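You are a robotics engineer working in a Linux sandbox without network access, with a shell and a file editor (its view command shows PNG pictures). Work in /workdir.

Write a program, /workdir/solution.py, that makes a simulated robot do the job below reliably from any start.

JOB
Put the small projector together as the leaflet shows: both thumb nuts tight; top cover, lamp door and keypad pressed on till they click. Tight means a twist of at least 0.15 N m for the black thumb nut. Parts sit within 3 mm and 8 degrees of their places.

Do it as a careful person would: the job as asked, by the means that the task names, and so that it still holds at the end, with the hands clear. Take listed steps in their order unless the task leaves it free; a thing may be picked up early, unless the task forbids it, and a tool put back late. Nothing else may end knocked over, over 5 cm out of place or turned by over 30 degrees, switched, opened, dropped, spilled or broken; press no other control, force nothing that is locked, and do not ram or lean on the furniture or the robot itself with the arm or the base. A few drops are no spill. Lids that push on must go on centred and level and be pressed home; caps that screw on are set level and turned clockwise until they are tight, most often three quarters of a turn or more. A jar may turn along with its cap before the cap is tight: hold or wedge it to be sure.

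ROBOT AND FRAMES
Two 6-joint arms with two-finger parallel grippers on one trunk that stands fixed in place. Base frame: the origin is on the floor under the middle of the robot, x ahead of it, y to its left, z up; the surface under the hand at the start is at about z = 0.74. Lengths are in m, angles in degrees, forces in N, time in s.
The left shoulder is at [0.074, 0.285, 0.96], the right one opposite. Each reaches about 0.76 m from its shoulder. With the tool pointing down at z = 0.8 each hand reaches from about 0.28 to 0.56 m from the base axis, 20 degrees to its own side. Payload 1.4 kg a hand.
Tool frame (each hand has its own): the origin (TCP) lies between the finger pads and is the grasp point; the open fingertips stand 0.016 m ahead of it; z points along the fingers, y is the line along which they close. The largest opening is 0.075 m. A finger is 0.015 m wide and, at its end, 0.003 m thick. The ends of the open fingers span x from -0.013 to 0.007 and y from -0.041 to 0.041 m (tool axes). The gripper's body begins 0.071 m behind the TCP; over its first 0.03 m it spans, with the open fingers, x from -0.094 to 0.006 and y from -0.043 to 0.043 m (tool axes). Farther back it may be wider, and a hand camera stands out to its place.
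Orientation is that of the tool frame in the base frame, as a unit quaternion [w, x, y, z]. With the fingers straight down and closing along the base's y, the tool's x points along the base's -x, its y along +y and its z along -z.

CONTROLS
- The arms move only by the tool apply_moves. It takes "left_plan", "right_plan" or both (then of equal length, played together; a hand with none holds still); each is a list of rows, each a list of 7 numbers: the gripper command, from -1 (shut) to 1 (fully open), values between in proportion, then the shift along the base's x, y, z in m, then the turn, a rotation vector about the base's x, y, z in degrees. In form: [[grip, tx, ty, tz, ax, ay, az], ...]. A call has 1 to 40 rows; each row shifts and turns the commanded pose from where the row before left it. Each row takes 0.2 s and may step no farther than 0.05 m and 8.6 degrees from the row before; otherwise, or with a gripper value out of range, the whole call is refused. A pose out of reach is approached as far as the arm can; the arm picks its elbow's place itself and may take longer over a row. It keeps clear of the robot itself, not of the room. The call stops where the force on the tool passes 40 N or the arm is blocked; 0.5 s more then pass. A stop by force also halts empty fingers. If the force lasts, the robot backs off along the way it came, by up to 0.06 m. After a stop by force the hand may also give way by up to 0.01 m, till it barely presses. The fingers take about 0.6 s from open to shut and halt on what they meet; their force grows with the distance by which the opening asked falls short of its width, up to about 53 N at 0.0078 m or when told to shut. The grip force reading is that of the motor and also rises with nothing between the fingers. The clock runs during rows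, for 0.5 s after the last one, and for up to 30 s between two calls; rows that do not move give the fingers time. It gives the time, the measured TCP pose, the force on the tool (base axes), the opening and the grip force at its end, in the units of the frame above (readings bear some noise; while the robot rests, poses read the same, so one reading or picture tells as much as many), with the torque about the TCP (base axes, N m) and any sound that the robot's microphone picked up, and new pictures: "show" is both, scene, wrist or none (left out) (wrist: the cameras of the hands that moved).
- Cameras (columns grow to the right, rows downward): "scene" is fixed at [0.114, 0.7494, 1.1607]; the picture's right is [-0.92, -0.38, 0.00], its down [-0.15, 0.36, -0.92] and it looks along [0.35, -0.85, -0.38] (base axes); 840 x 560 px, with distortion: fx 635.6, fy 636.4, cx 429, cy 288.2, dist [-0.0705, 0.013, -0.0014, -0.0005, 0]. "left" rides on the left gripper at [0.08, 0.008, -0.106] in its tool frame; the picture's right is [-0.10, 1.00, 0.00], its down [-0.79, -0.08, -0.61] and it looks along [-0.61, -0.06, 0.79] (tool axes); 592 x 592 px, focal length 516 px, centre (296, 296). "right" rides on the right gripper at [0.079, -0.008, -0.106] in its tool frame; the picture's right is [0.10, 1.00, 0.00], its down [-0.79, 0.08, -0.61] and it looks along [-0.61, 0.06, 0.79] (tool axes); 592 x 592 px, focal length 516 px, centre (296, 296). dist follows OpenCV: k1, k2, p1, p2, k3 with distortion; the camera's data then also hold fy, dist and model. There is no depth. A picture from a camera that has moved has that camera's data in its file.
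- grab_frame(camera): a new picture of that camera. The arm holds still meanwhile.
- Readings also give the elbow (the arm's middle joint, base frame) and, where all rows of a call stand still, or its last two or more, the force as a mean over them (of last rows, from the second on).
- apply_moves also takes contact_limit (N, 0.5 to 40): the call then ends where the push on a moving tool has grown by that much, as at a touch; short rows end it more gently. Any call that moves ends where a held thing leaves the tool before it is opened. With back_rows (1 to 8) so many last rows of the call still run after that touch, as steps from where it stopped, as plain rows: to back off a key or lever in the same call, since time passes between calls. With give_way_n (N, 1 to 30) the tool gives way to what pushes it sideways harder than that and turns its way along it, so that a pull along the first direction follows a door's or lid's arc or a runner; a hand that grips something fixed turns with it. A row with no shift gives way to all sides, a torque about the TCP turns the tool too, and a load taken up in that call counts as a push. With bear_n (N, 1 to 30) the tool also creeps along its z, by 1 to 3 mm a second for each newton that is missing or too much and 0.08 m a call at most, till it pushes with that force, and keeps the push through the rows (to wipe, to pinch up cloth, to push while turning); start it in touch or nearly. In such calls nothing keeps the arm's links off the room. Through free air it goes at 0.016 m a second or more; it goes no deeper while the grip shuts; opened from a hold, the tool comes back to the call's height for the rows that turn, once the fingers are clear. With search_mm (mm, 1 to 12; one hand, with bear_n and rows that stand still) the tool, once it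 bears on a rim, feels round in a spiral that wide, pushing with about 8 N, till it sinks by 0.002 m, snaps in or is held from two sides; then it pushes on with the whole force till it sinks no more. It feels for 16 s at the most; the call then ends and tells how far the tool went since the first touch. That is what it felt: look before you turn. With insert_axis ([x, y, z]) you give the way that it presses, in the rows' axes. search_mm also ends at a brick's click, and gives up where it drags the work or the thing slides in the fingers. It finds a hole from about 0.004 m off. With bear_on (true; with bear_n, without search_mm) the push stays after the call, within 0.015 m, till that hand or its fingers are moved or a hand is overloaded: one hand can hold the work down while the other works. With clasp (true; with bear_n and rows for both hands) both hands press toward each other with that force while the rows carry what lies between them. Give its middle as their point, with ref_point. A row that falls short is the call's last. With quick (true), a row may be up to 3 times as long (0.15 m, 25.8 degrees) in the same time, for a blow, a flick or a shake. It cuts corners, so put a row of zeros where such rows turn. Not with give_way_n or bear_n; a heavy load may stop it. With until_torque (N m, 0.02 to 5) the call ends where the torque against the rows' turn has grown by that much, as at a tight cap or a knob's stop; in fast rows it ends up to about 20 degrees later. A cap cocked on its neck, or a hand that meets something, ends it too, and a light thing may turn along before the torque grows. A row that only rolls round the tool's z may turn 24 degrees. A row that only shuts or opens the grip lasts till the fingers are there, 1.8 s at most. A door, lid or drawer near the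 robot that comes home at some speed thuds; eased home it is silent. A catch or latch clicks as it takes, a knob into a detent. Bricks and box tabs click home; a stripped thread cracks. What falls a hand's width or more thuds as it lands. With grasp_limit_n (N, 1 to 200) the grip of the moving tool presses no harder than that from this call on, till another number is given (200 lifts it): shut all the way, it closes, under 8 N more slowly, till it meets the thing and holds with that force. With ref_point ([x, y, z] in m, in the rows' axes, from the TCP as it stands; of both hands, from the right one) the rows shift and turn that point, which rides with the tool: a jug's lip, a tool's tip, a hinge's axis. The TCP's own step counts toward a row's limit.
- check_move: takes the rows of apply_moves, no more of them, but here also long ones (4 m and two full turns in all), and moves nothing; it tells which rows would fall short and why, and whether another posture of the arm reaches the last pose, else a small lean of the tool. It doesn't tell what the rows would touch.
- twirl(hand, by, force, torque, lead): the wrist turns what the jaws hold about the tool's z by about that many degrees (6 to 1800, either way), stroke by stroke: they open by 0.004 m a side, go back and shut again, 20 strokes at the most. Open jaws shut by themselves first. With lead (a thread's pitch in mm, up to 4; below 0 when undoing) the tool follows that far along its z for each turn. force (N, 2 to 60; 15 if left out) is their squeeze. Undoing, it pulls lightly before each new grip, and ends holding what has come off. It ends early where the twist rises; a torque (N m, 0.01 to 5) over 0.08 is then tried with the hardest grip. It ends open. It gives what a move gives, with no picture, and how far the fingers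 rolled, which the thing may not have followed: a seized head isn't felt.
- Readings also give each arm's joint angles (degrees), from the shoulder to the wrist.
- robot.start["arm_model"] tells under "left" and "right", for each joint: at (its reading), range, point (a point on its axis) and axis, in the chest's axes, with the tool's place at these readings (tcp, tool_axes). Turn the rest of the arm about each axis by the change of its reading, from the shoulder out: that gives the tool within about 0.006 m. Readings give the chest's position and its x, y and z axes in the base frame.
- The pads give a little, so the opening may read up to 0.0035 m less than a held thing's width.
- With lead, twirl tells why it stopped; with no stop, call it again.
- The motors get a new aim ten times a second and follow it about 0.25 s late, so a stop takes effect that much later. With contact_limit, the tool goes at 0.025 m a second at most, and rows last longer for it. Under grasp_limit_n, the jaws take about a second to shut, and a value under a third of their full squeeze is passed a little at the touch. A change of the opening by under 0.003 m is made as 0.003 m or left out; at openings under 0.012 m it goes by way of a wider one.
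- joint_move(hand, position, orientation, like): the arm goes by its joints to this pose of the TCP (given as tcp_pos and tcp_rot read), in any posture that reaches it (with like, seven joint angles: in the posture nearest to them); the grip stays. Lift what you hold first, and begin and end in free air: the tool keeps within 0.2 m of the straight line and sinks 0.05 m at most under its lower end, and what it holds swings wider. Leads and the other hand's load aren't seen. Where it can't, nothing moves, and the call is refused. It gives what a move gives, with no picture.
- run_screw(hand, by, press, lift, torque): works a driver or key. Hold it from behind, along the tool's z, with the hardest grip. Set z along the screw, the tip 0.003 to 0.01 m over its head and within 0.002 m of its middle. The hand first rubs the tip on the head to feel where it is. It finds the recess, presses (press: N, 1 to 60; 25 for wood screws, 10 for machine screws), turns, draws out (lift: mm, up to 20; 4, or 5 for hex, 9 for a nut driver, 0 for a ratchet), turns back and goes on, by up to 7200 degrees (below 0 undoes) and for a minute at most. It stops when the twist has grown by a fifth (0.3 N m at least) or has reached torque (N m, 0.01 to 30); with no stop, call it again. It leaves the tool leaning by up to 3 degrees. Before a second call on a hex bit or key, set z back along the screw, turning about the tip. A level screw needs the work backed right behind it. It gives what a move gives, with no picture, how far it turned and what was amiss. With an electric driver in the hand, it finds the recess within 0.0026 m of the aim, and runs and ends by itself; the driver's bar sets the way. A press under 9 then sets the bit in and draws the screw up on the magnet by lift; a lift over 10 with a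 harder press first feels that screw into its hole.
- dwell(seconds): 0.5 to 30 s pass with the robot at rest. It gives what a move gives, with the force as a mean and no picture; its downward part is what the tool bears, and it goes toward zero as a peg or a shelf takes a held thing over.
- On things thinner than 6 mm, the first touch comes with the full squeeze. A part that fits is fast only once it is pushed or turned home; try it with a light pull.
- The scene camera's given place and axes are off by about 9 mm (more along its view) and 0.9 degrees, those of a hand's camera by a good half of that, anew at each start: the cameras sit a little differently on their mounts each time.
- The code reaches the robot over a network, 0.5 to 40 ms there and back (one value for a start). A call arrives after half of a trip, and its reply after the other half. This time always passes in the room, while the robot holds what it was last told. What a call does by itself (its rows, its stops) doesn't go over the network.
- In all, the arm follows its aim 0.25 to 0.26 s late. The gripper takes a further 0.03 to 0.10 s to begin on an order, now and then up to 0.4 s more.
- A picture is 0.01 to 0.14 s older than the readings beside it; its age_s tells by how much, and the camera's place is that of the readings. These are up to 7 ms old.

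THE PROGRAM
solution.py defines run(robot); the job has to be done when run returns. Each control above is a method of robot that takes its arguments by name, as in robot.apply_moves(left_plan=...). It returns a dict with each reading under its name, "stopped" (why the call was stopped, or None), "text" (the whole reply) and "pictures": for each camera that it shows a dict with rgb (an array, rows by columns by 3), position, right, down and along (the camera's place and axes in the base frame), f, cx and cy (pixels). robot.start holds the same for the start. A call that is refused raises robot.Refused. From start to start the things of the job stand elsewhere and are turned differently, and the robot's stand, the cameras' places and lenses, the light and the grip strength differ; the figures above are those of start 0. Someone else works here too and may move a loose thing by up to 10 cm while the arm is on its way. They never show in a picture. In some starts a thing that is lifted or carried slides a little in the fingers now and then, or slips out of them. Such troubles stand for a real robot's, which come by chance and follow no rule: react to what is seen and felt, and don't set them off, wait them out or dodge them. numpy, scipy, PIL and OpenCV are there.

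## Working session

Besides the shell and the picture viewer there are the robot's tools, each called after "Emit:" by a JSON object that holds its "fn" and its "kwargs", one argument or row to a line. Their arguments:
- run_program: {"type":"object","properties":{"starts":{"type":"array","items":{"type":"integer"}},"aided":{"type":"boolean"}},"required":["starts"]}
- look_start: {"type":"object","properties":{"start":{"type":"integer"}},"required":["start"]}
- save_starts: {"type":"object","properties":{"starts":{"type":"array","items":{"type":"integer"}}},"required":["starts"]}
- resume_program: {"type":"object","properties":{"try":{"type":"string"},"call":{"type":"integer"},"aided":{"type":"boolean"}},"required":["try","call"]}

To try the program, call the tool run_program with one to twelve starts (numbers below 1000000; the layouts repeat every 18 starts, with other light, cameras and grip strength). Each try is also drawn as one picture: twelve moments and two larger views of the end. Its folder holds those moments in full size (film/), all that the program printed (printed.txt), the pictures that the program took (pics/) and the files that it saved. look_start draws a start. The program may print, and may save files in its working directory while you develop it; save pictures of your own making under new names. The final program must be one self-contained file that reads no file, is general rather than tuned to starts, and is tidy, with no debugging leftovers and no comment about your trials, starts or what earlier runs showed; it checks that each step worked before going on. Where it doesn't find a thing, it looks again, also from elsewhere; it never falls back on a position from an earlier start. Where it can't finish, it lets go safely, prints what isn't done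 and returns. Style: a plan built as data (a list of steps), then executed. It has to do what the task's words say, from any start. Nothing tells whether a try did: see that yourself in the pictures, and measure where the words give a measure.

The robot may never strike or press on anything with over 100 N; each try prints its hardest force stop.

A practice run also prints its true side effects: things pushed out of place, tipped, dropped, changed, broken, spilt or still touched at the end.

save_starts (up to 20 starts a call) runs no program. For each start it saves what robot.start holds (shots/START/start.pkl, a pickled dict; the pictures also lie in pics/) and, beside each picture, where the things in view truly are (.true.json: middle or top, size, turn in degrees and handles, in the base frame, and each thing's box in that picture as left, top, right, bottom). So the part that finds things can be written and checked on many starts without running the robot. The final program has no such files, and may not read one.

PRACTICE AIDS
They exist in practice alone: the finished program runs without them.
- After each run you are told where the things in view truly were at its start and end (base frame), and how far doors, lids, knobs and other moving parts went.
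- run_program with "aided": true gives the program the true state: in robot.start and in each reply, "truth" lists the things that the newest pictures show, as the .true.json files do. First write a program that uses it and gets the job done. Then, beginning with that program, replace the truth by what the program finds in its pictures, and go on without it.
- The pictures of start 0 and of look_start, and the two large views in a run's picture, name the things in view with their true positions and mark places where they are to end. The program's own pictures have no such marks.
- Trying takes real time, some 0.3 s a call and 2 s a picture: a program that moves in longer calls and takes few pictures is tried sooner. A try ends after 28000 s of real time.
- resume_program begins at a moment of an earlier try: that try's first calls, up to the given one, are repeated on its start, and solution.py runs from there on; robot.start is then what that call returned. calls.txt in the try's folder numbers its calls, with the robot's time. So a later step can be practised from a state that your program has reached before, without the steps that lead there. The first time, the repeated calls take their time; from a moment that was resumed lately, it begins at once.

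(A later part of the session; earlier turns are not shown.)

```bash
cd /workdir; cat src/a_geom.py src/b_solids.py src/c_parts.py
```

```text
import copy
import functools
import itertools

import numpy as np
import cv2
from scipy.spatial.transform import Rotation


# ---------------------------------------------------------------- geometry

def turn(vector):
    """Rotation matrix of a rotation vector in degrees."""
    return cv2.Rodrigues(np.radians(np.asarray(vector, float)))[0]


def turn_of(matrix):
    """Rotation vector in degrees of a rotation matrix or a pose."""
    return Rotation.from_matrix(matrix[:3, :3]).as_rotvec(degrees=True)


def rx(a):
    c, s = np.cos(np.radians(a)), np.sin(np.radians(a))
    return np.array([[1, 0, 0], [0, c, -s], [0, s, c]])


def ry(a):
    c, s = np.cos(np.radians(a)), np.sin(np.radians(a))
    return np.array([[c, 0, s], [0, 1, 0], [-s, 0, c]])


def rz(a):
    c, s = np.cos(np.radians(a)), np.sin(np.radians(a))
    return np.array([[c, -s, 0], [s, c, 0], [0, 0, 1]])


def pose(p=(0, 0, 0), R=np.eye(3)):
    T = np.eye(4)
    T[:3, :3], T[:3, 3] = R, p
    return T


def flat(x, y, z, yaw=0.0):
    return pose((x, y, z), rz(yaw))


def inv(T):
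    return pose(-T[:3, :3].T @ T[:3, 3], T[:3, :3].T)


def carry(T, points):
    return np.asarray(points, float) @ T[:3, :3].T + T[:3, 3]


def shifted(T, by):
    return pose(T[:3, 3] + by, T[:3, :3])


def raised(T, by):
    return shifted(T, (0, 0, by))


def yaw_of(T):
    return np.degrees(np.arctan2(T[1, 0] - T[0, 1], T[0, 0] + T[1, 1]))


def lean_of(T):
    return np.degrees(np.arccos(np.clip(T[2, 2], -1, 1)))


def wrap(angle, period=360.0):
    return (angle + period / 2) % period - period / 2


def length(v):
    return float(np.linalg.norm(v))


def gap_between(A, B):
    """Distance and angle between two poses."""
    return length(A[:3, 3] - B[:3, 3]), length(turn_of(A[:3, :3] @ B[:3, :3].T))


def blend(A, B, t):
    R = turn(t * turn_of(B[:3, :3] @ A[:3, :3].T)) @ A[:3, :3]
    return pose(A[:3, 3] + t * (B[:3, 3] - A[:3, 3]), R)


# -------------------------------------------------------------- kinematics

SIDES = {"left": 1, "right": -1}
UPPER_ARM, FOREARM, FOREARM_RISE = 0.264, 0.245, 0.06
SHOULDER_OUT, WRIST_LINK, HAND_LENGTH, HAND_OFFSET = 0.02, 0.074, 0.1663, 0.044
JOINT_LOW = np.array([-148.0, -88, 2, -88, 2, -118])
JOINT_HIGH = np.array([173.0, 118, 175, 88, 178, 118])
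TOOL_IN_WRIST = np.array([[0.0, 0, 1], [0, 1, 0], [-1, 0, 0]])
DOWN = np.diag([-1.0, 1, -1])


def shoulder(side):
    return np.array([0.06, 0.3 * side, 0.96])


def posture_of(side, T):
    """A tool pose, or an array of them, as heading, wrist radius, wrist height, pitch, swing and roll."""
    x, y, z, p = np.moveaxis(T[..., :3, :], (-1, -2), (0, 1))
    w = [p[k] - HAND_LENGTH * z[k] - HAND_OFFSET * x[k] - shoulder(side)[k] for k in range(3)]
    heading = np.arctan2(w[1], w[0])
    c, s = np.cos(heading), np.sin(heading)
    pitch = np.arctan2(-z[2], c * z[0] + s * z[1])
    swing = np.arcsin(np.clip(c * z[1] - s * z[0], -1, 1))
    ahead, aside, cp, sp = c * y[0] + s * y[1], c * y[1] - s * y[0], np.cos(pitch), np.sin(pitch)
    roll = np.arctan2(sp * ahead + cp * y[2], np.cos(swing) * aside + np.sin(swing) * (sp * y[2] - cp * ahead))
    radius = np.hypot(w[0], w[1]) - SHOULDER_OUT - WRIST_LINK * cp
    return np.array([np.degrees(heading), radius, w[2] + WRIST_LINK * sp, *np.degrees([pitch, swing, roll])])


def pose_of(side, posture):
    heading, radius, height, pitch, swing, roll = posture
    R = rz(heading)
    p = shoulder(side) + R @ (radius + SHOULDER_OUT, 0, height)
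    R = R @ ry(pitch)
    p = p + R[:, 0] * WRIST_LINK
    R = R @ rz(swing) @ rx(roll)
    return pose(p + R @ (HAND_LENGTH, 0, -HAND_OFFSET), R @ TOOL_IN_WRIST)


def joints_of(side, T):
    return joints_at(side, posture_of(side, T))


def joints_at(side, posture):
    """Joint angles for a posture, with the arm straight where it is out of reach."""
    heading, radius, height, pitch, swing, roll = posture
    fore = np.hypot(FOREARM, FOREARM_RISE)
    cosine = np.clip((radius ** 2 + height ** 2 - UPPER_ARM ** 2 - fore ** 2) / (2 * UPPER_ARM * fore), -1, 1)
    bend = np.arccos(cosine)
    lift = np.degrees(np.arctan2(radius, height) - np.arctan2(fore * np.sin(bend), UPPER_ARM + fore * cosine))
    elbow = np.degrees(bend + np.arctan2(FOREARM_RISE, FOREARM))
    return np.array([-side * heading, lift, elbow, pitch - lift - elbow + 90, 90 + side * swing, -side * roll])


def tool_of(side, q):
    wrist = ry(q[1]) @ (0, 0, UPPER_ARM) + ry(q[1] + q[2] - 90) @ (FOREARM, 0, FOREARM_RISE)
    return pose_of(side, (-side * q[0], wrist[0], wrist[2], q[1] + q[2] + q[3] - 90,
                          side * (q[4] - 90), -side * q[5]))


# ------------------------------------------------------------ solid models

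class Solid:
    """A convex body between two rings of corners; given in mm, kept in m."""

    def __init__(self, first, second, colour, bevel=0.0, trust=1.0):
        first, second = np.asarray(first, float), np.asarray(second, float)
        n = len(first)
        self.corners = np.vstack([first, second]) / 1000
        sides = np.cross(np.roll(second, -1, 0) - first, np.roll(first, -1, 0) - second)
        ends = [np.cross(ring, np.roll(ring, -1, 0)).sum(0) for ring in (first, second)]
        normals = np.vstack([sides, ends])
        middles = np.vstack([(first + np.roll(second, -1, 0)) / 2, first.mean(0), second.mean(0)])
        normals *= np.sign(np.sum(normals * (middles - self.corners.mean(0) * 1000), 1))[:, None]
        self.normals = normals / np.linalg.norm(normals, axis=1)[:, None]
        self.offsets = (self.corners @ self.normals.T).max(0)
        self.colour, self.bevel, self.trust = colour, bevel / 1000, trust
        after = [(i + 1) % n for i in range(n)]
        self.edges = [(i + n * k, after[i] + n * k, i, n + k, False) for k in (0, 1) for i in range(n)]
        self.edges += [(after[i], after[i] + n, i, after[i], n > 8) for i in range(n)]


def span_of(value):
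    return sorted(value) if np.ndim(value) else (-value, value)


def prism(outline, span, colour, axis=2, bevel=0.0, trust=1.0):
    return Solid(*(np.insert(np.asarray(outline, float), axis, end, 1) for end in span_of(span)), colour, bevel, trust)


def rectangle(x, y, z):
    (x0, x1), (y0, y1) = span_of(x), span_of(y)
    return [(x0, y0, z), (x1, y0, z), (x1, y1, z), (x0, y1, z)]


def box(x, y, z, colour, bevel=0.0, trust=1.0):
    return Solid(*(rectangle(x, y, end) for end in span_of(z)), colour, bevel, trust)


def rod(centre, radius, span, colour, axis=2, bevel=0.0, trust=1.0, n=20):
    angles = np.arange(n) * 2 * np.pi / n
    radius = radius * 2 / (1 + np.cos(np.pi / n))
    return prism(np.c_[np.cos(angles), np.sin(angles)] * radius + centre, span, colour, axis, bevel, trust)


class Shape:
    """A thing made of solids, with points along its edges."""

    def __init__(self, solids, spacing=1.2):
        self.solids = solids
        corners = np.vstack([s.corners for s in solids])
        self.low, self.high = corners.min(0), corners.max(0)
        self.corners = corners
        self.starts = np.cumsum([0] + [len(s.corners) for s in solids])[:-1]
        self.first_face = np.cumsum([0] + [len(s.normals) for s in solids])
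        self.normals = np.vstack([s.normals for s in solids])
        self.colours = np.vstack([np.tile(s.colour, (len(s.normals), 1)) for s in solids]).astype(float)
        self.owner = np.repeat(np.arange(len(solids)), np.diff(self.first_face))
        rows = []
        for index, s in enumerate(solids):
            for a, b, f, g, smooth in s.edges if s.trust else ():
                along = s.corners[b] - s.corners[a]
                size = length(along) * 1000
                if size < 0.3:
                    continue
                n = max(1, int(size / spacing))
                for t in (np.arange(n) + 0.5) / n:
                    rows.append([*(s.corners[a] + t * along), *(along / length(along)), *s.normals[f],
                                 *s.normals[g], smooth, s.bevel, s.trust, index])
        self.edge_points = np.array(rows).reshape(-1, 16)

    def cast(self, T, rays, depth):
        """Faces that rays (x/z, y/z) of a camera meet nearer than depth, which is updated."""
        faces = np.full(len(rays), -1)
        seen = carry(T, self.corners)
        if seen[:, 2].max() < 0.01:
            return faces
        spots = seen[:, :2] / np.maximum(seen[:, 2:], 1e-3)
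        low, high = np.minimum.reduceat(spots, self.starts), np.maximum.reduceat(spots, self.starts)
        near = np.flatnonzero(np.all((rays >= low.min(0)) & (rays <= high.max(0)), 1))
        if not len(near):
            return faces
        u, v = rays[near].T
        ways, eye = np.c_[u, v, np.ones(len(u))] @ T[:3, :3], inv(T)[:3, 3]
        for index, s in enumerate(self.solids):
            (u0, v0), (u1, v1) = low[index], high[index]
            k = np.flatnonzero((u >= u0) & (u <= u1) & (v >= v0) & (v <= v1))
            if not len(k):
                continue
            slope = s.normals @ ways[k].T + 1e-12
            t = (s.offsets - s.normals @ eye)[:, None] / slope
            entry = np.where(slope < 0, t, -np.inf)
            face, enter = entry.argmax(0), entry.max(0)
            hit = (enter < np.where(slope > 0, t, np.inf).min(0)) & (enter > 0) & (enter < depth[near[k]])
            depth[near[k[hit]]] = enter[hit]
            faces[near[k[hit]]] = self.first_face[index] + face[hit]
        return faces



# ---------------------------------------------- the parts and the gripper (mm)

BOTH = (1, -1)
BLACK, CASE_GREY, WHITE, FINGER_GREY = (36, 38, 41), (172, 175, 182), (208, 214, 222), (62, 63, 68)
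FEET, FLOOR, BOSS, RIM, STUD_TOP = 5.0, 8.0, 14.0, 23.8, 48.0
BOARD_LEVEL, NUT_LEVEL, COVER_HEIGHT = 38.0, 39.6, 42.0
STUDS = [(-31, 36), (72, 36)]

# bay: middle, half size of the label, its colour, half size of the part, height of the brackets
BAYS = {
    "wheel": ((-8, -28), (5.5, 16), (55, 58, 60), (4, 22), 12),
    "optics": ((35, -28), (22, 8), (112, 114, 118), (28, 23), 5),
    "fan": ((-88, -30), (8, 19), (50, 52, 54), (7.5, 25), 12),
    "lamp": ((-46, -34), (17, 8), (215, 115, 70), (23, 23), 5),
    "blower": ((-66, 28), (17, 8), (70, 92, 158), (23, 23), 5),
    "ballast": ((-60, 63), (22, 4), (135, 55, 55), (28, 2.5), 12),
    "mains": ((20, 36), (34, 8), (165, 137, 75), (40, 25), 5),
    "filter": ((88, -28), (6.5, 19), (215, 218, 214), (5, 25), 12),
    "speaker": ((90, 36), (7.5, 12), (95, 77, 62), (6, 18), 12),
}


def brackets(middle, half, span, colour, trust):
    """Four corner brackets round a part; those of a slim part join into two clips."""
    (x, y), a, b = middle, half[0] + 0.45, half[1] + 0.45
    leg_x, leg_y = (a, 4) if a < 10 else (4, b) if b < 10 else (7, 7)
    solids = []
    for s in BOTH:
        for t in BOTH:
            solids += [box((x + s * a, x + s * (a + 2.9)), (y + t * (b - leg_y), y + t * (b + 2.9)), span, colour, 0.6, trust),
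                       box((x + s * (a - leg_x), x + s * (a + 2.9)), (y + t * b, y + t * (b + 2.9)), span, colour, 0.6, trust)]
    return solids


def case_solids():
    wall = (FLOOR, RIM)
    solids = [box(105, 75, (FEET, FLOOR), CASE_GREY, 0.5), box(105, (72, 75), wall, CASE_GREY, 0.5)]
    solids += [box(x, (-75, -72), wall, CASE_GREY, 0.5) for x in ((-105, 14), (56, 105))]
    solids += [box((s * 102, s * 105), 75, wall, CASE_GREY, 0.5) for s in BOTH]
    solids += [box((s * 95, s * 102), (t * 65, t * 72), (FLOOR, 29.5), CASE_GREY, 0.8) for s in BOTH for t in BOTH]
    for (x, y), (a, b), colour, half, height in BAYS.values():
        solids.append(box((x - a, x + a), (y - b, y + b), (FLOOR, FLOOR + 0.1), colour))
        solids += brackets((x, y), half, (FLOOR, FLOOR + height), CASE_GREY, 0.7)
    for stud in STUDS:
        solids += [rod(stud, 4.2, (FLOOR, BOSS), CASE_GREY, trust=0.5),
                   rod(stud, 2.4, (FLOOR, STUD_TOP), (200, 202, 205), trust=0.3, n=10)]
    return solids


def cover_solids():
    top = (COVER_HEIGHT - 3, COVER_HEIGHT)
    strips = [(105, (-75, -58.3)), ((-105, -72), (-58.3, -10.3)), ((-20, 105), (-58.3, -10.3)), (105, (-10.3, 22)),
              ((-105, 8.3), (22, 47.8)), ((52.2, 105), (22, 47.8)), (105, (47.8, 75))]
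    walls = [(105, (72, 75)), ((-105, 14), (-75, -72)), ((56, 105), (-75, -72)), ((-105, -102), 75), ((102, 105), 75)]
    return ([box(x, y, top, WHITE) for x, y in strips] + [box(x, y, (0, top[0]), WHITE, 0.3) for x, y in walls]
            + [box((14, 56), (-75, -72), (24, top[0]), WHITE, 0.3)])


def holder_solids():
    solids = [box(38, 105, (2.7, FLOOR), (168, 172, 175), 0.5)]
    for slot, half in enumerate([(25, 7.5), (18, 6), (22, 4), (28, 2.5), (25, 5)]):
        solids += brackets((0, 42 * (slot - 2)), half, (FLOOR, 18), (168, 172, 175), 0.3)
    return solids


def optics_solids():
    solids = [box(28, 23, (0, 34), (116, 122, 130), 0.6), box(20, (-2.7, 21.3), (34, 43), (110, 116, 121), trust=0.2)]
    solids += [rod((0, 19), radius, span, colour, 1, bevel) for radius, span, colour, bevel in (
        (13, (-23, -35), BLACK, 0), (15, (-35, -44.5), (50, 54, 58), 0), (16.4, (-44.5, -60.4), (54, 58, 63), 1))]
    return solids + [rod((s * 22, -16), 2.8, (34, 35), (165, 170, 175), trust=0.2, n=10) for s in BOTH]


def mains_solids():
    solids = [box(40, 25, (0, 2), (135, 115, 72), 0.2), box(13.7, 5.3, (2, 22.5), (48, 50, 48), 0.3),
              box(10.8, 13, (2, 21.3), (165, 148, 62), 1.8, 0.5)]
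    for s in BOTH:
        solids += [rod((s * 27, s * 11), 6.7, (2, 20), (58, 66, 100), bevel=0.5),
                   rod((s * 27, s * 11), 5.7, (19, 20.1), (155, 166, 175), trust=0.5),
                   box((s * 19, s * 35), (-s * 7, -s * 17), (2, 16.8), (120, 124, 126), trust=0.3)]
    return solids


def video_solids():
    solids = [box(60, 22, (0, 1.6), (60, 112, 78), 0.1), box(12, 11.7, (1.6, 16), (24, 27, 27))]
    for s in BOTH:
        solids += [box((s * 18.5, s * 31.5), (s * 3.5, s * 16.5), (1.6, 4), (40, 43, 43)),
                   box((s * 18, s * 36), (-s * 12, -s * 18), (1.6, 7), (185, 190, 172), 0.4, 0.3),
                   rod((s * 51.5, 0), 2.8, (1, 1.65), (50, 72, 90), trust=0.3)]
    return solids


def keypad_solids():
    solids = [box(24, 15, (5.3, 12), (42, 45, 50), 0.8), box(21.5, 12.4, (0, 5.3), (16, 20, 26)),
              rod((0, 0), 5, (11, 12.7), (55, 95, 175))]
    return solids + [box((s * 11, s * 21), (t * 3, t * 11), (11, 12.7), (130, 136, 146), 0.2) for s in BOTH for t in BOTH]


class Kind:
    """A kind of thing: its title, its model, and how many turns about z leave it looking the same."""

    def __init__(self, title, solids, symmetry):
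        self.title, self.shape, self.symmetry = title, Shape(solids, 0.8 if len(solids) < 12 else 1.2), symmetry
        self.size = self.shape.high - self.shape.low
        self.middle = (self.shape.high + self.shape.low) / 2


ROUND = 24
KINDS = {
    "case": Kind("bottom case", case_solids(), 1),
    "cover": Kind("top cover", cover_solids(), 1),
    "holder": Kind("module holder", holder_solids(), 1),
    "wheel": Kind("colour wheel", [box(22, 4, (0, 46), BLACK, 0.4), rod((0, 24.5), 17.3, 4.2, (135, 125, 140), 1, trust=0.5),
                                   rod((0, 24.5), 6, 4.4, (195, 198, 195), 1, trust=0.5)], 2),
    "optics": Kind("optical unit", optics_solids(), 1),
    "fan": Kind("exhaust fan", [box(25, 7.5, (0, 50), (30, 33, 37), 0.4),
                                rod((0, 25), 8, (0, -7.6), (165, 175, 180), 1, trust=0.1)], 1),
    "lamp": Kind("lamp", [box(23, 23, (0, 35), BLACK, 0.4), box(4, 17, (35, 48), (145, 76, 46), 1),
                          rod((0, 18.6), 14.4, 23.3, (103, 150, 200), 0), box(15, 23.3, (9, 29), (108, 116, 120), trust=0)], 2),
    "ballast": Kind("ballast card", [box(28, 2.5, (0, 36), (128, 60, 60), 0.4), box(4.2, 6, (9, 32), (145, 150, 162), 0.5, 0.5)]
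                    + [box((s * 6.5, s * 20), 6.1, (8.4, 28), (150, 125, 58), 0.6) for s in BOTH], 2),
    "blower": Kind("blower", [box(23, 23, (0, 15.8), (57, 79, 128), 0.5), rod((0, 0), 19, (15, 16), (64, 69, 75)),
                              rod((0, 0), 9.1, (15, 17), (180, 188, 195))], 4),
    "mains": Kind("mains board", mains_solids(), 2),
    "filter": Kind("filter", [box(25, 5, (0, 42), WHITE, 0.4), box(20.7, 5.1, (4, 37.8), (140, 143, 135))], 2),
    "speaker": Kind("loudspeaker", [box(18, 6, (0, 30), (84, 73, 70), 0.5), rod((0, 15.5), 12.1, 6.2, BLACK, 1)], 2),
    "spacer": Kind("spacer", [rod((0, 0), 6, (0, 24), (210, 218, 222)), rod((0, 0), 2.85, (23, 24.05), (113, 115, 115))], ROUND),
    "video": Kind("video board", video_solids(), 2),
    "nut": Kind("thumb nut", [rod((0, 0), 11.4, (8.4, 18), (36, 39, 43)), rod((0, 0), 7.4, (0, 8.4), (12, 15, 19)),
                              rod((0, 0), 2.6, (17, 18.05), (7, 7, 8))], ROUND),
    "keypad": Kind("keypad", keypad_solids(), 2),
    "door": Kind("lamp door", [box(28, 26.2, (6, 8), (158, 163, 174), 0.3), box(15, 3.4, (8, 18), (158, 163, 174), 0.8),
                               box(25.5, 23.5, (0, 6), (70, 76, 86), trust=0.3)], 2),
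}


class Seat:
    """A part's place: what takes it, its pose there, and from what height (mm) on it is guided."""

    def __init__(self, host, spot, z, yaw, entry, depth=0.0):
        self.host, self.S = host, flat(spot[0] / 1000, spot[1] / 1000, z / 1000, yaw)
        self.entry, self.depth, self.shallow = entry / 1000, depth / 1000, entry - depth < 4.5
        self.in_case = raised(self.S, RIM / 1000 * (host == "cover"))


SEATS = {name: Seat("case", bay[0], FLOOR, 90 * (bay[3][0] < 10), bay[4]) for name, bay in BAYS.items()}
SEATS.update({f"spacer {k}": Seat("case", stud, BOSS, 0, STUD_TOP - BOSS, 12) for k, stud in enumerate(STUDS, 1)})
SEATS["video"] = Seat("case", np.mean(STUDS, 0), BOARD_LEVEL, 0, STUD_TOP - BOARD_LEVEL)
SEATS.update({f"nut {k}": Seat("case", stud, NUT_LEVEL, 0, STUD_TOP - NUT_LEVEL, 5.6) for k, stud in enumerate(STUDS, 1)})
SEATS["cover"] = Seat("case", (0, 0), RIM, 0, 5.7)
SEATS["keypad"] = Seat("cover", (30.2, 35), COVER_HEIGHT - 5.3, 0, 5.3)
SEATS["door"] = Seat("cover", (-46, -34.3), COVER_HEIGHT - 6, 0, 6)

# z, x from, x to, and the y of a finger's inner and outer side beyond half the opening
FINGER_SECTIONS = [(16, -5, 7, 0, 2.5), (0, -18.7, 7.4, 0.5, 5.3), (-12.5, -29.4, 7.7, 0.9, 7.4),
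                   (-30, -44, 8.1, 2, 14.1), (-45.6, -64, 8.5, 3, 20.1), (-64.4, -97, 9, 4.2, 26)]


def gripper_shape(opening, margin=0.0):
    """The fingers and their rail in the tool's frame; with a margin they only serve to hide things."""
    half = opening * 500
    solids = [box((-100, 17), 70, (-75, -58), FINGER_GREY, trust=0)]
    for s in BOTH:
        rings = [rectangle((x0 - margin, x1 + margin), (s * (half + y0 - margin), s * (half + y1 + margin)), z + margin)
                 for z, x0, x1, y0, y1 in FINGER_SECTIONS]
        solids += [Solid(rings[k], rings[k + 1], FINGER_GREY, trust=float(k < 3 and not margin)) for k in range(5)]
    return Shape(solids, 0.6)
```

```bash
cd /workdir; cat src/d_fit.py src/e_map.py
```

```text
# ------------------------------------------------- fitting models to pictures

TABLE_COLOUR = np.array([92.0, 125.0, 166.0])
SIDE_LIGHT = np.array([0.58, 0.6, 0.64])
TO_OPPONENT = np.array([[1 / 3, 1 / 3, 1 / 3], [1.0, -1.0, 0.0], [0.0, -1.0, 1.0]]).T


def lit(colours, up):
    """Colours of faces whose normals point upward by so much."""
    return colours * (SIDE_LIGHT + (1 - SIDE_LIGHT) * np.clip(up, -0.5, 1)[:, None])


class View:
    """A hand camera's picture, with the camera's pose and the fingers that hide part of it."""

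    def __init__(self, picture, camera, fingers=(), gain=None):
        self.f, self.centre = picture["f"], np.array([picture["cx"], picture["cy"]]) - 0.5
        self.camera, self.fingers = camera, list(fingers)
        self.raw = cv2.GaussianBlur(np.asarray(picture["rgb"], np.float32), (0, 0), 0.7)
        self.size = self.raw.shape[1::-1]
        self.gain = self.balance(np.ones(3) if gain is None else gain)
        self.rgb = (self.raw * self.gain).astype(np.float32)
        self.opponent = (self.rgb @ TO_OPPONENT).astype(np.float32)

    def balance(self, otherwise):
        """Gains that give the bench its usual colour."""
        pixels = self.raw[::4, ::4].reshape(-1, 3) + 1
        r, g, b = pixels.T
        bench = (g > 45) & (r < 0.87 * g) & (r > 0.45 * g) & (b > 1.1 * g) & (b < 1.6 * g)
        if bench.sum() < 400:
            return otherwise
        shades = pixels[bench]
        brighter = shades[:, 1] >= np.percentile(shades[:, 1], 25)
        return TABLE_COLOUR / np.median(shades[brighter], 0)

    def pixels(self, points):
        """Pixels of points given in the camera's frame."""
        return points[:, :2] / np.maximum(points[:, 2:], 1e-3) * self.f + self.centre

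    def project(self, points):
        return self.pixels(carry(inv(self.camera), np.atleast_2d(points)))

    def on_level(self, pixels, z):
        ways = np.c_[(np.atleast_2d(pixels) - self.centre) / self.f, np.ones(len(np.atleast_2d(pixels)))]
        ways = ways @ self.camera[:3, :3].T
        reach = (z - self.camera[2, 3]) / np.minimum(ways[:, 2], -0.05)
        return self.camera[:3, 3] + ways * reach[:, None]

    def inside(self, pixels, margin=0.0):
        return np.all((pixels >= margin) & (pixels <= np.array(self.size) - 1 - margin), 1)

    def sample(self, image, pixels):
        grid = pixels.astype(np.float32)
        return cv2.remap(image, grid[..., 0], grid[..., 1], cv2.INTER_LINEAR, borderMode=cv2.BORDER_REPLICATE)

    def draw(self, pixels, scene):
        """Depth, scene index, face and colour that the scene shows at these pixels."""
        rays = (pixels - self.centre) / self.f
        depth, thing, face = np.full(len(rays), 9.0), np.full(len(rays), -1), np.full(len(rays), -1)
        colour = np.tile(TABLE_COLOUR * 0.88, (len(rays), 1))
        back = inv(self.camera)
        for index, (shape, T) in enumerate(scene):
            faces = shape.cast(back @ T, rays, depth)
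            hit = faces >= 0
            thing[hit], face[hit] = index, faces[hit]
            colour[hit] = lit(shape.colours[faces[hit]], shape.normals[faces[hit]] @ T[2, :3])
        return depth, thing, face, colour


class Outline:
    """The points on a thing's edges that a view should show, and what the picture has near them."""

    def __init__(self, view, shape, T, others=(), most=900):
        self.view = view
        local = inv(view.camera) @ T
        e = shape.edge_points
        sight = e[:, :3] - inv(local)[:3, 3]
        front1, front2 = np.sum(sight * e[:, 6:9], 1) < 0, np.sum(sight * e[:, 9:12], 1) < 0
        rim = front1 != front2
        seen = carry(local, e[:, :3])
        keep = (rim | (front1 & front2 & (e[:, 12] == 0))) & (seen[:, 2] > 0.03) & view.inside(view.pixels(seen), 4)
        keep = np.flatnonzero(keep)
        if len(keep) > 3 * most:
            keep = keep[np.linspace(0, len(keep) - 1, 3 * most).astype(int)]
        e, sight, rim, seen = e[keep], sight[keep], rim[keep], seen[keep]
        across = np.cross(sight, e[:, 3:6])
        across /= np.linalg.norm(across, axis=1)[:, None] + 1e-12
        n1, n2, bevel = e[:, 6:9], e[:, 9:12], e[:, 13:14] * (1 - e[:, 12:13])
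        across *= np.where(np.sum(across * (n1 + n2), 1) < 0, -1, 1)[:, None]
        normal = (across @ local[:3, :3].T)[:, :2]
        normal /= np.linalg.norm(normal, axis=1)[:, None] + 1e-12
        spots = view.pixels(seen)
        n = len(spots)
        scene = [(shape, T), *others, *view.fingers]
        probes = np.vstack([spots + normal * step for step in (-0.6, 0.6, -2.0, 2.0)])
        depth, thing, face, colour = (a.reshape(4, n, *a.shape[1:]) for a in view.draw(probes, scene))
        own = (thing == 0) & (shape.owner[face * (thing == 0)] == e[:, 15])
        good = (own[0] | own[1]) & (depth[:2].min(0) > seen[:, 2] - 0.002)
        good &= ~((thing[2:] > 0) & (depth[2:] < seen[:, 2])).any(0)
        self.inner, self.outer = colour[2] @ TO_OPPONENT, colour[3] @ TO_OPPONENT
        contrast = np.linalg.norm(self.outer - self.inner, axis=1)
        good &= (contrast > 14) & (np.abs(colour[0] - colour[2]).max(1) + np.abs(colour[1] - colour[3]).max(1) < 25)
        nearer = np.where((np.sum(across * n1, 1) < np.sum(across * n2, 1))[:, None], n1, n2)
        points = e[:, :3] - bevel * np.where(rim[:, None], nearer, (n1 + n2) / 2)
        good = np.flatnonzero(good)
        if len(good) > most:
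            good = good[np.linspace(0, len(good) - 1, most).astype(int)]
        self.points, self.normal, self.solid = points[good], normal[good], e[good, 15].astype(int)
        self.inner, self.outer = self.inner[good], self.outer[good]
        self.trust = e[good, 14] * np.clip(contrast[good] / 50, 0.3, 1) * np.where(rim[good] | (bevel[good, 0] == 0), 1, 0.4)
        self.spots = view.pixels(carry(local, self.points))

    def __len__(self):
        return len(self.points)

    def search(self, reach):
        """Rates each place within reach pixels across each edge, and keeps the best few."""
        steps = np.arange(-reach - 3, reach + 3.01, 0.5)
        along = self.normal[:, ::-1] * (-1, 1)
        line = self.spots[:, None] + self.normal[:, None] * steps[:, None]
        shades = sum(self.view.sample(self.view.opponent, line + along[:, None] * k) for k in (-1.2, 0, 1.2)) / 3
        wanted = self.outer - self.inner
        contrast = np.linalg.norm(wanted, axis=1)[:, None]
        level = np.einsum("nsc,nc->ns", shades, wanted / contrast)
        slope = level[:, 4:] - level[:, :-4]
        before, after = shades[:, 1:-11], shades[:, 11:-1]
        step = after - before
        rise = level[:, 11:-1] - level[:, 1:-11]
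        likeness = np.clip(rise / (np.linalg.norm(step, axis=2) + 2), 0, 1) ** 2
        weights = np.array([0.5, 1.0, 1.0])
        off = sum(np.sum(((found - due[:, None]) * weights) ** 2, 2) for found, due in ((before, self.inner), (after, self.outer)))
        middle = slope[:, 4:-4]
        quality = np.clip(middle / (0.3 * contrast + 3), 0, 1) * likeness / (1 + off / 60 ** 2)
        left, right = slope[:, 3:-5], slope[:, 5:-3]
        quality *= (middle >= left) & (middle > right)
        best = np.argsort(-quality, 1)[:, :4]
        pick = lambda a: np.take_along_axis(a, best, 1)
        bend = np.minimum(pick(left + right - 2 * middle), -1e-6)
        self.found = steps[6:-6][best] + np.clip(0.25 * pick(left - right) / bend, -0.25, 0.25)
        self.quality = pick(quality)

    def misses(self, local, spread):
        """For a pose in the camera: pixels to the matching edges, their weights, the points, the slopes."""
        seen = carry(local, self.points)
        moved = np.sum((self.view.pixels(seen) - self.spots) * self.normal, 1)
        miss = self.found - moved[:, None]
        weight = self.quality / (1 + (miss / spread) ** 2) ** 2
        best = weight.argmax(1)
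        rows = np.arange(len(best))
        slopes = np.c_[self.normal, -np.sum(self.normal * seen[:, :2], 1) / seen[:, 2]] * (self.view.f / seen[:, 2:])
        return miss[rows, best], weight[rows, best] * self.trust, seen, slopes

    def best_shift(self, reach):
        """The shift in the picture that puts the most points on edges."""
        grid = np.mgrid[-reach:reach + 1, -reach:reach + 1].reshape(2, -1).T
        grid = grid[np.hypot(*grid.T) <= reach]
        steps = np.arange(-reach, reach + 1)
        table = (self.quality[:, :, None] / (1 + ((self.found[:, :, None] - steps) / 2.0) ** 2)).max(1)
        index = np.rint(self.normal @ grid.T).astype(int) + reach
        votes = self.trust @ np.take_along_axis(table, index, 1)
        return grid[np.argmax(votes * (1 - 0.1 * np.sum(grid ** 2, 1) / reach ** 2))]


class Fit:
    """A fitted pose, with the share of edge points that matched and the information of the picture."""

    def __init__(self, T, share=0.0, count=0, information=None):
        self.T, self.share, self.count = T, share, count
        self.information = np.zeros((6, 6)) if information is None else information


def twist(T, reference):
    """Shift (mm) and turn (degrees) that take the reference pose to T."""
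    return np.r_[(T[:3, 3] - reference[:3, 3]) * 1000, turn_of(T[:3, :3] @ reference[:3, :3].T)]


def twisted(T, by):
    return pose(T[:3, 3] + by[:3] / 1000, turn(by[3:]) @ T[:3, :3])


def belief(shift, turning, axes=np.eye(3)):
    """Information matrix of spreads in mm and degrees along and about the given axes."""
    spreads = np.r_[np.ones(3) * shift, np.ones(3) * turning]
    frame = np.kron(np.eye(2), axes)
    return frame @ np.diag(spreads ** -2.0) @ frame.T


def fit_pose(view, shape, T, prior, others=(), reach=14, expected=None):
    """Moves a thing's model from pose T onto its edges in the picture."""
    expected = T if expected is None else expected
    back, R = inv(view.camera), view.camera[:3, :3]
    result = Fit(T)
    for span, spreads in ((reach, (5, 4, 3, 3, 2)), (7, (3, 2, 2, 1.5)), (4, (1.5, 1, 1, 1))):
        if span > reach:
            continue
        outline = Outline(view, shape, T, others)
        if len(outline) < 12:
            return Fit(T)
        outline.search(span)
        if span > 7:
            shift = outline.best_shift(span)
            depth = carry(back @ T, outline.points)[:, 2].mean()
            T = shifted(T, R @ np.r_[shift * depth / view.f, 0])
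        noise = 0.5 * np.sqrt(max(1.0, outline.trust.sum() / 25))
        for spread in spreads:
            miss, weight, seen, slopes = outline.misses(back @ T, spread)
            slopes = slopes @ R.T
            arms = carry(view.camera, seen) - T[:3, 3]
            J = np.c_[slopes / 1000, np.radians(np.cross(arms, slopes))]
            information = (J.T * weight) @ J / noise ** 2
            pull = (J.T * weight) @ miss / noise ** 2 - prior @ twist(T, expected)
            T = twisted(T, np.linalg.solve(information + prior, pull))
        miss, weight = outline.misses(back @ T, 2.5)[:2]
        matched = np.clip(weight / outline.trust / 0.35, 0, 1) * (np.abs(miss) < 1.8)
        result = Fit(T, float(matched @ outline.trust / outline.trust.sum()), len(outline), information)
    return result



# ------------------------------- where things are, and how the arms are misread

BENCH = 0.74
RESTING = np.array([1, 1, 0.0, 0, 0, 1])


def lever(T, point):
    """Turns a twist about a pose's origin into the same twist about another point."""
    x, y, z = np.radians(point - T[:3, 3]) * 1000
    M = np.eye(6)
    M[:3, 3:] = [[0, z, -y], [-z, 0, x], [y, -x, 0]]
    return M


def axes_of(T):
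    return np.kron(np.eye(2), T[:3, :3])


class Thing:
    """One thing of the job. It stands on the bench, or rides with a hand or another thing."""

    def __init__(self, name, kind, slot):
        self.name, self.kind, self.slot, self.shape = name, KINDS[kind], slot, KINDS[kind].shape
        self.sort, self.parent, self.local, self.last, self.fitted = kind, None, None, None, False

    @property
    def T(self):
        return self.local if self.parent is None else self.parent.T @ self.local

    @property
    def known(self):
        return self.local is not None

    @property
    def middle(self):
        return carry(self.T, self.kind.middle)

    def rides_with(self, other):
        return self.parent is other or isinstance(self.parent, Thing) and self.parent.rides_with(other)

    def slopes(self, size):
        """How the pose follows the map's numbers."""
        H = np.zeros((6, size))
        if self.parent is not None:
            H = lever(self.parent.T, self.T[:3, 3]) @ self.parent.slopes(size)
        H[:, self.slot] = np.eye(6) if self.parent is None else axes_of(self.parent.T)
        return H

    def correct(self, by):
        self.local = twisted(self.local, by)


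class Calibration:
    """Takes an arm's readings to the true poses of its camera and its fingers.

    The numbers are: six joint offsets, the wrist's sag, the shoulder's shift and tilt, the twist of
    the camera's mount, and a further twist that holds only near the present pose."""

    SPREADS = np.r_[2, 2, 2, 3.5, 2, 2, 1.0, 6, 6, 6, 0.4, 0.4, 5, 5, 5, 0.4, 0.4, 0.4, 0.9, 0.9, 0.9, 0.15, 0.15, 0.15]

    def __init__(self, side, mount, slot):
        self.side, self.mount, self.slot = side, mount, slot
        self.numbers = np.zeros(len(self.SPREADS))
        self.fingers = inv(mount)
        self.read = self.viewed = self.cached = None

    def camera(self, read, numbers=None):
        x = self.numbers if numbers is None else numbers
        q = joints_of(self.side, read)
        true = q + x[:6]
        true[3] += x[6] * np.hypot(read[0, 2], read[1, 2])
        root = pose(shoulder(self.side))
        base = twisted(root, np.r_[x[7:12], 0]) @ inv(root)
        mount = self.mount @ twisted(np.eye(4), x[12:18] + x[18:])
        return base @ tool_of(self.side, true) @ inv(tool_of(self.side, q)) @ read @ mount

    def reading_for(self, T):
        """The pose that the arm reads when its fingers truly are at T."""
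        read = T
        for _ in range(3):
            read = read @ inv(self.camera(read) @ self.fingers) @ T
            read = pose(read[:3, 3], turn(turn_of(read)))
        return read

    def set_reading(self, read):
        self.read, self.cached = read, None
        self.T = self.camera(read) @ self.fingers

    def slopes(self, size):
        if self.cached is None:
            steps = np.eye(len(self.numbers)) * 0.01
            moved = [self.camera(self.read, self.numbers + step) @ self.fingers for step in steps]
            self.cached = np.array([twist(T, self.T) for T in moved]).T / 0.01
        H = np.zeros((6, size))
        H[:, self.slot] = self.cached
        return H

    def correct(self, by):
        self.numbers = self.numbers + by
        self.T = self.camera(self.read) @ self.fingers


class Map:
    """A Kalman filter over the poses of all things and the calibrations of both arms."""

    def __init__(self, mounts):
        count = len(Calibration.SPREADS)
        self.eyes = {hand: Calibration(SIDES[hand], mount, slice(k * count, (k + 1) * count))
                     for k, (hand, mount) in enumerate(mounts.items())}
        names = [(name, name) for name in KINDS if name not in ("spacer", "nut")]
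        names += [(f"{kind} {k}", kind) for kind in ("spacer", "nut") for k in (1, 2)]
        self.things = {name: Thing(name, kind, slice(2 * count + 6 * k, 2 * count + 6 * k + 6))
                       for k, (name, kind) in enumerate(names)}
        self.P = np.diag(np.r_[Calibration.SPREADS, Calibration.SPREADS, np.ones(6 * len(names))] ** 2)

    def __getitem__(self, name):
        return self.things[name]

    def known(self, *without):
        return [t for t in self.things.values() if t.known and t not in without]

    def put(self, thing, T, spreads, parent=None):
        """Sets a thing's pose anew, with spreads along and about its parent's axes."""
        thing.parent, thing.local = parent, T if parent is None else inv(parent.T) @ T
        self.P[thing.slot], self.P[:, thing.slot] = 0, 0
        self.loosen(thing, np.maximum(spreads, 0.1))

    def put_turned(self, thing, T):
        """Gives a thing another of the poses in which it looks the same."""
        thing.local = thing.local @ inv(thing.T) @ T

    def loosen(self, thing, spreads):
        self.P[thing.slot, thing.slot] += np.diag(np.asarray(spreads, float) ** 2)

    def attend(self, view):
        """Makes a view the present one of its camera; what held only near the last one fades."""
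        eye = view.eye
        eye.set_reading(view.read)
        if eye.viewed is not None:
            distance, angle = gap_between(eye.viewed, view.read)
            kept = 0.9 * np.exp(-distance / 0.1 - angle / 40)
            part = np.arange(eye.slot.stop - 6, eye.slot.stop)
            self.P[part] *= kept
            self.P[:, part] *= kept
            self.P[part, part] += (1 - kept ** 2) * Calibration.SPREADS[-6:] ** 2
            eye.correct(np.r_[np.zeros(len(eye.numbers) - 6), (kept - 1) * eye.numbers[-6:]])
        eye.viewed = view.read
        self.aim(view)

    def aim(self, view):
        view.camera = view.eye.T @ inv(view.eye.fingers)
        view.fingers = [(view.mask, view.eye.T)]

    def in_sight(self, view):
        """The things that may show in a view."""
        shown = []
        for thing in self.known():
            x, y, z = carry(inv(view.camera), thing.middle)
            if max(abs(x), abs(y)) < 0.6 * z + 0.6 * length(thing.kind.size):
                shown.append(thing)
        return shown

    def others(self, view, thing):
        return [(other.shape, other.T) for other in self.in_sight(view) if other is not thing]

    def doubt(self, view, thing):
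        """Slopes and covariance of a thing's pose as the view's camera would see it."""
        size = len(self.P)
        H = thing.slopes(size) - lever(view.eye.T, thing.T[:3, 3]) @ view.eye.slopes(size)
        return H, H @ self.P @ H.T + np.eye(6) * 0.03 ** 2

    def match(self, view, thing, start=None, slack=None):
        """Fits a thing to the picture, as far from where it is expected as the doubt allows."""
        H, S = self.doubt(view, thing)
        if slack is not None:
            S = S + (H[:, thing.slot] * np.square(slack)) @ H[:, thing.slot].T
        if start is None:
            distance = max(0.1, length(thing.middle - view.camera[:3, 3]))
            spread = np.sqrt(np.diag(S)[:3].max()) / 1000 + np.radians(np.sqrt(np.diag(S)[3:].max())) * length(thing.kind.size) / 3
            reach = int(np.clip(3 * spread / distance * view.f, 7, 70))
        else:
            reach = 12
        others = self.others(view, thing)
        fit = fit_pose(view, thing.shape, thing.T if start is None else start, np.linalg.inv(S), others, reach, thing.T)
        if reach > 20:
            fit = fit_pose(view, thing.shape, fit.T, np.linalg.inv(S), others, 10, thing.T)
        change = twist(fit.T, thing.T)
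        fit.surprise, fit.doubt = float(change @ np.linalg.solve(S, change)), S
        return fit

    def learn(self, view, thing, fit):
        """Takes a fit into the map."""
        H, S = self.doubt(view, thing)
        pull = (fit.information + np.linalg.inv(fit.doubt)) @ twist(fit.T, thing.T)
        gain = self.P @ H.T @ np.linalg.inv(np.eye(6) + fit.information @ S)
        change = gain @ pull
        self.P -= gain @ fit.information @ H @ self.P
        self.P = (self.P + self.P.T) / 2
        self.correct(change)
        self.aim(view)

    def correct(self, change):
        for item in [*self.eyes.values(), *self.known()]:
            item.correct(change[item.slot])

    def relation(self, thing, host, S):
        """How far (mm) a thing is from the pose S on its host, with the slopes and the covariance of that."""
        size = len(self.P)
        H = (thing.slopes(size) - lever(host.T, thing.T[:3, 3]) @ host.slopes(size))[:3]
        return twist(thing.T, host.T @ S)[:3], H, H @ self.P @ H.T

    def could_be_at(self, thing, host, S):
        off, _, spread = self.relation(thing, host, S)
        return off @ np.linalg.solve(spread + np.eye(3) * 0.45 ** 2, off) < 9

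    def touches(self, thing, host, S):
        """Learns that a thing is as high as the pose S on its host."""
        off, H, spread = self.relation(thing, host, S)
        gain = self.P @ H[2] / (spread[2, 2] + 0.3 ** 2)
        self.P -= np.outer(gain, H[2] @ self.P)
        self.correct(-gain * off[2])

    def flex(self, eye):
        """Allows for the give of an arm that bears on something."""
        part = np.arange(eye.slot.stop - 6, eye.slot.stop - 3)
        self.P[part, part] += 1.5 ** 2

    def observe(self, view, thing, slack=None):
        """Looks for a thing where it should be, or within some slack of that, and learns from it if it is there."""
        fit = self.match(view, thing, slack=slack)
        fit.good = fit.count >= 25 and fit.surprise < 35 and fit.share >= (0.5 if slack is None else 0.6)
        if fit.good:
            if slack is not None:
                self.loosen(thing, slack)
            self.learn(view, thing, fit)
        return fit
```

```bash
cd /workdir; cat src/f_room.py src/g_arm.py
```

```text
# ------------------------------------------------------------ room for the hand

FULL_OPENING = 0.075
MARGINS = (1, 2, 3, 4, 6, 9)
SQUEEZE_COST = {0: np.inf, 1: 7.0, 2: 2.2, 3: 0.9, 4: 0.4, 6: 0.15, 9: 0.0}
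CAMERA_SPOT = np.array([0.082, 0.0, -0.109])


def hand_points():
    """Points on the fingers (y as of a shut hand) and on the rail and the camera, with room to spare."""
    sections = np.array(FINGER_SECTIONS)[::-1]
    finger = []
    for z in [*np.arange(16, -30, -3.0), *np.arange(-32, -65, -6.0)]:
        x0, x1, y0, y1 = (np.interp(z, sections[:, 0], column) for column in sections[:, 1:].T)
        step = 3.0 if z > -30 else 6.0
        finger += [(x, y1, z) for x in np.linspace(x0, x1, int((x1 - x0) / step) + 2)]
        finger += [(x, y, z) for x in (x0, x1) for y in np.linspace(y0, y1, int((y1 - y0) / step) + 2)[:-1]]
    rail = [(x, y, z) for x in range(-102, 23, 8) for y in range(-72, 73, 8) for z in (-56, -90) if z == -56 or x > 10]
    ball = np.mgrid[-3:4, -3:4, -3:4].reshape(3, -1).T
    ball = ball[np.abs(ball).max(1) == 3]
    camera = ball / np.linalg.norm(ball, axis=1)[:, None] * 21 + CAMERA_SPOT * 1000
    return np.array(finger) / 1000, np.vstack([rail, camera]) / 1000


FINGER_POINTS, BODY_POINTS = hand_points()


def gripper_points(opening):
    finger = FINGER_POINTS + (0, opening / 2, 0)
    return np.vstack([finger, finger * (1, -1, 1), BODY_POINTS])


def box_points(shape, step=0.02):
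    """Points throughout the box round a shape."""
    lines = [np.linspace(a, b, int((b - a) / step) + 2) for a, b in zip(shape.low, shape.high)]
    return np.stack(np.meshgrid(*lines), -1).reshape(-1, 3)


def disc(radius):
    return cv2.getStructuringElement(cv2.MORPH_ELLIPSE, (2 * radius + 1, 2 * radius + 1))


class Relief:
    """The heights of a scene in cells of 1 mm, widened by each of the margins and, for travel, by more."""

    def __init__(self, scene, ground=BENCH):
        tops = []
        for shape, T in scene:
            tops += np.split(carry(T, shape.corners), shape.starts[1:])
        everything = np.vstack(tops + [[(0.4, 0, 0)]] * (not tops))[:, :2]
        self.corner = everything.min(0) - 0.03
        self.size = np.ceil((everything.max(0) + 0.03 - self.corner) * 1000).astype(int)
        heights = np.full(self.size[::-1], ground, np.float32)
        for top in sorted(tops, key=lambda top: top[:, 2].max()):
            outline = cv2.convexHull(np.rint((top[:, :2] - self.corner) * 16000).astype(np.int32))
            cv2.fillConvexPoly(heights, outline, float(top[:, 2].max()), shift=4)
        self.layers = []
        for margin in range(1, MARGINS[-1] + 1):
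            if margin in MARGINS:
                self.layers.append(heights)
            heights = cv2.dilate(heights, cv2.getStructuringElement(cv2.MORPH_CROSS if margin % 2 else cv2.MORPH_RECT, (3, 3)))
        self.wide, self.top = cv2.dilate(heights, np.ones((25, 25), np.uint8)), float(heights.max())

    def cells(self, points):
        x, y = np.clip(np.rint((points[:, :2] - self.corner) * 1000).astype(int), 0, self.size - 1).T
        return y, x

    def clearance(self, points):
        """About how many mm the points keep from the scene, also while they rise straight up."""
        points = points[points[:, 2] < self.top + 0.003]
        cells, passed = self.cells(points), 0
        for margin, layer in zip(MARGINS, self.layers):
            if np.any(points[:, 2] < layer[cells] + min(margin, 6) * 0.00025):
                break
            passed = margin
        return passed

    def rise(self, points):
        """How far the points must rise to be above all that is near them."""
        return float(np.max(self.wide[self.cells(points)] - points[:, 2]))


class Bench:
    """A grid that tells where the pictures have shown the bare bench."""

    CELL, CORNER, SIZE = 0.004, np.array([0.1, -0.9]), (230, 450)

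    def __init__(self):
        self.points = self.CORNER + np.moveaxis(np.indices(self.SIZE), 0, -1) * self.CELL
        self.bare = np.zeros(self.SIZE, np.uint8)

    def cells(self, points):
        index = np.clip(np.rint((points[..., :2] - self.CORNER) / self.CELL).astype(int), 0, np.array(self.SIZE) - 1)
        return index[..., 0], index[..., 1]

    def covered(self, scene):
        grid = np.zeros(self.SIZE, np.uint8)
        for shape, T in scene:
            x, y = self.cells(carry(T, shape.corners))
            cv2.fillConvexPoly(grid, cv2.convexHull(np.c_[y, x].astype(np.int32)), 1)
        return grid

    def room(self, scene=()):
        """For each cell, how far it is from the bench's edge and from these things."""
        free = cv2.morphologyEx(self.bare, cv2.MORPH_CLOSE, disc(8)) & (1 - self.covered(scene))
        return cv2.distanceTransform(np.pad(free, 1), cv2.DIST_L2, 5)[1:-1, 1:-1] * self.CELL


# ---------------------------------------------------------------- the arms

LONGEST, HEADROOM = 0.513, 0.018
SLACK = np.array([0.7, 0.7, 0.7, 0.7, 0.8, 0.9])
STIFFNESS = np.radians([80, 80, 80, 10, 10, 10])


class Trouble(Exception):
    """A step did not go as it should."""


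class Lost(Trouble):
    """A thing is not where it was taken to be."""

    def __init__(self, thing):
        super().__init__(f"the {thing.kind.title} is not where it was")
        self.thing = thing


def tool_turn(yaw, tilt=0.0):
    """The tool pointing down, its camera behind it, and tilted ahead in the direction of yaw."""
    return rz(yaw) @ ry(-tilt) @ DOWN


def camera_pose(picture):
    axes = np.array([picture[name] for name in ("right", "down", "along")]).T
    return pose(picture["position"], Rotation.from_matrix(axes).as_matrix())


def tool_pose(reply, hand):
    w, x, y, z = reply[hand + "_tcp_rot"]
    return pose(reply[hand + "_tcp_pos"], Rotation.from_quat([x, y, z, w]).as_matrix())


class Arm:
    """Moves one hand to true poses, and takes its pictures."""

    def __init__(self, robot, hand, world):
        self.robot, self.hand, self.side, self.world = robot, hand, SIDES[hand], world
        self.eye, self.gain, self.held = world.eyes[hand], None, None
        self.take_in(robot.start)
        self.aim, self.bias, self.grip = self.read, np.zeros(6), FULL_OPENING

    def take_in(self, reply):
        self.reply, self.read = reply, tool_pose(reply, self.hand)
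        self.opening = reply[self.hand + "_opening"]
        self.force, self.torque = (reply[self.hand + name][2] for name in ("_contact_force", "_wrist_torque"))
        self.eye.set_reading(self.read)

    @property
    def T(self):
        return self.eye.T

    def play(self, path, pace=1.0, **options):
        """Runs through poses as the arm reads them, and openings of the jaws; tells why it stopped early, if it did."""
        rows = []
        for item in path:
            if np.ndim(item) == 0:
                self.grip, item = item, self.aim
            shift, turning = item[:3, 3] - self.aim[:3, 3], turn_of(item[:3, :3] @ self.aim[:3, :3].T)
            n = int(np.ceil(max(1, length(shift) / 0.049 / pace, length(turning) / 8.5 / pace)))
            grip = float(np.clip(2 * self.grip / FULL_OPENING - 1, -1, 1))
            rows += [[grip, *(shift / n).tolist(), *(turning / n).tolist()]] * n
            self.aim = item
        if pace > 1:
            options["quick"] = True
        for first in range(0, len(rows), 40):
            self.take_in(self.robot.apply_moves(**{self.hand + "_plan": rows[first:first + 40]}, **options))
            why = self.reply["stopped"] or next((text for key, text in self.reply.items() if "out of reach" in key), None)
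            if why:
                self.resync()
                return why
        return None

    def move(self, path, **options):
        why = self.play(path, **options)
        if why:
            raise Trouble(why)

    def resync(self):
        self.aim, self.bias = self.read, np.zeros(6)

    def retrim(self):
        """In free air: renews the trim of the aim wherever it is off by more than friction explains."""
        lag = twist(self.aim, self.read)
        self.bias = np.where(np.abs(lag - self.bias) > (5, 5, 5, 1.5, 1.5, 1.5), lag, self.bias)

    def aim_for(self, T, push=0.0):
        """What to command so that the soft joints hold the tool at T while it pushes straight down."""
        aim = twisted(self.eye.reading_for(T), self.bias)
        q = joints_of(self.side, aim)
        here = tool_of(self.side, q)
        levers = np.array([(tool_of(self.side, q + step) - here)[2, 3] for step in np.eye(6) * 0.1]) / np.radians(0.1)
        return tool_of(self.side, q - push * levers / STIFFNESS) @ inv(here) @ aim

    def go(self, T, **options):
        """Straight to a true pose."""
        self.move([self.aim_for(T)], **options)

    def set_grip(self, opening, **options):
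        self.move([opening], **options)

    def path_between(self, A, B, level, step):
        """Poses from above A to above B at a height of the tool's centre, the joints turning evenly."""
        ends = [raised(E, max(0.0, level - E[2, 3])) for E in (A, B)]
        first, last = (posture_of(self.side, E) for E in ends)
        n = int(np.ceil(max(1, np.abs(first - last)[[0, 3, 4, 5]].max() / 160 / step, gap_between(*ends)[0] / step)))
        path = []
        for t in np.linspace(0, 1, n + 1):
            posture = first + (last - first) * t
            posture[2] += max(0.0, level - pose_of(self.side, posture)[2, 3])
            posture[1] = min(posture[1], np.sqrt(LONGEST ** 2 - posture[2] ** 2))
            path.append(pose_of(self.side, posture))
        return path

    def outline(self, opening=None):
        """Points on the hand and on what it holds, in the tool's frame."""
        points = gripper_points(max(self.opening, self.grip) if opening is None else opening)[::4]
        if self.held is None:
            return points
        return np.vstack([points, carry(self.held.local, box_points(self.held.shape))])

    def relief(self, *without):
        return Relief([(t.shape, t.T) for t in self.world.known(*without) if not t.rides_with(self.eye)])

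    def above(self, T, opening=None, spare=0.006):
        """The pose T, raised until the hand and its load are above all that is near."""
        return raised(T, max(0.0, self.relief().rise(carry(T, self.outline(opening))) + spare))

    def safe_level(self, T):
        """The lowest height of the tool's centre at which it passes over everything on its way to T."""
        relief, points, level = self.relief(), self.outline(), min(self.T[2, 3], T[2, 3])
        for P in self.path_between(self.T, T, level, 0.012):
            level = max(level, P[2, 3] + relief.rise(carry(P, points)) + HEADROOM)
        return level

    def travel(self, T, level=0.0):
        """To a true pose, over all that is known and no lower than level."""
        level = max(level, self.safe_level(T))
        self.retrim()
        goal = self.aim_for(T)
        level += max(goal[2, 3] - T[2, 3], self.aim[2, 3] - self.T[2, 3])
        path = self.path_between(self.aim, goal, level, 0.04)
        if path[0][2, 3] > self.aim[2, 3] + 0.005:
            path.insert(0, path[0])
        if path[-1][2, 3] > goal[2, 3] + 0.015:
            path += [path[-1], raised(goal, 0.01)]
        self.move(path + [goal])

    def miss(self, T):
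        return twist(self.eye.reading_for(T), self.read)

    def descend(self, T, pace=0.2):
        """Straight down to a pose, making up for what friction holds back."""
        self.go(T, pace=pace)
        lag = self.miss(T)[2]
        if lag < -1.2:
            self.bias[2] += max(lag, -5.0)
            self.go(T, pace=pace)

    def settle(self, T, tolerance, tries=6):
        """Comes down to a pose, every joint from the same side each time, and trims the aim until it is met."""
        for _ in range(tries):
            goal = self.aim_for(T)
            q = joints_of(self.side, goal)
            up = joints_of(self.side, raised(goal, 0.002)) - q
            away = up + np.where(up < -0.02, -1, 1) * SLACK
            run_in = [tool_of(self.side, q + away * share) @ inv(tool_of(self.side, q)) @ goal for share in (1, 1, 0.6, 0.25)]
            self.move(run_in + [goal])
            miss = self.miss(T)
            if length(miss[:2]) < tolerance and abs(miss[2]) < 1.5 + tolerance and length(miss[3:]) < 0.2 + 0.6 * tolerance:
                return
            self.bias += miss * (1.0 if length(miss[:3]) > 1.5 else 0.7)

    def look(self):
        picture = self.robot.grab_frame(camera=self.hand)["pictures"][self.hand]
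        view = View(picture, np.eye(4), gain=self.gain)
        self.gain = view.gain
        view.eye, view.read = self.eye, camera_pose(picture) @ inv(self.eye.mount)
        view.mask = gripper_shape(self.opening, 0.8)
        self.world.attend(view)
        return view

    def find_fingers(self, view):
        """Learns from a picture of the open hand where the fingers are before the camera."""
        shape, due = gripper_shape(self.opening), view.camera @ inv(self.eye.mount)
        view.fingers, fits = [], []
        for nearer in (-0.008, 0, 0.008):
            fit = fit_pose(view, shape, shifted(due, view.camera[:3, 2] * nearer), belief(6, 0.4), (), 45, due)
            fits.append(fit_pose(view, shape, fit.T, belief(6, 0.4), (), 10, due))
        best = max(fits, key=lambda fit: fit.share)
        return best.share, inv(view.camera) @ best.T
```

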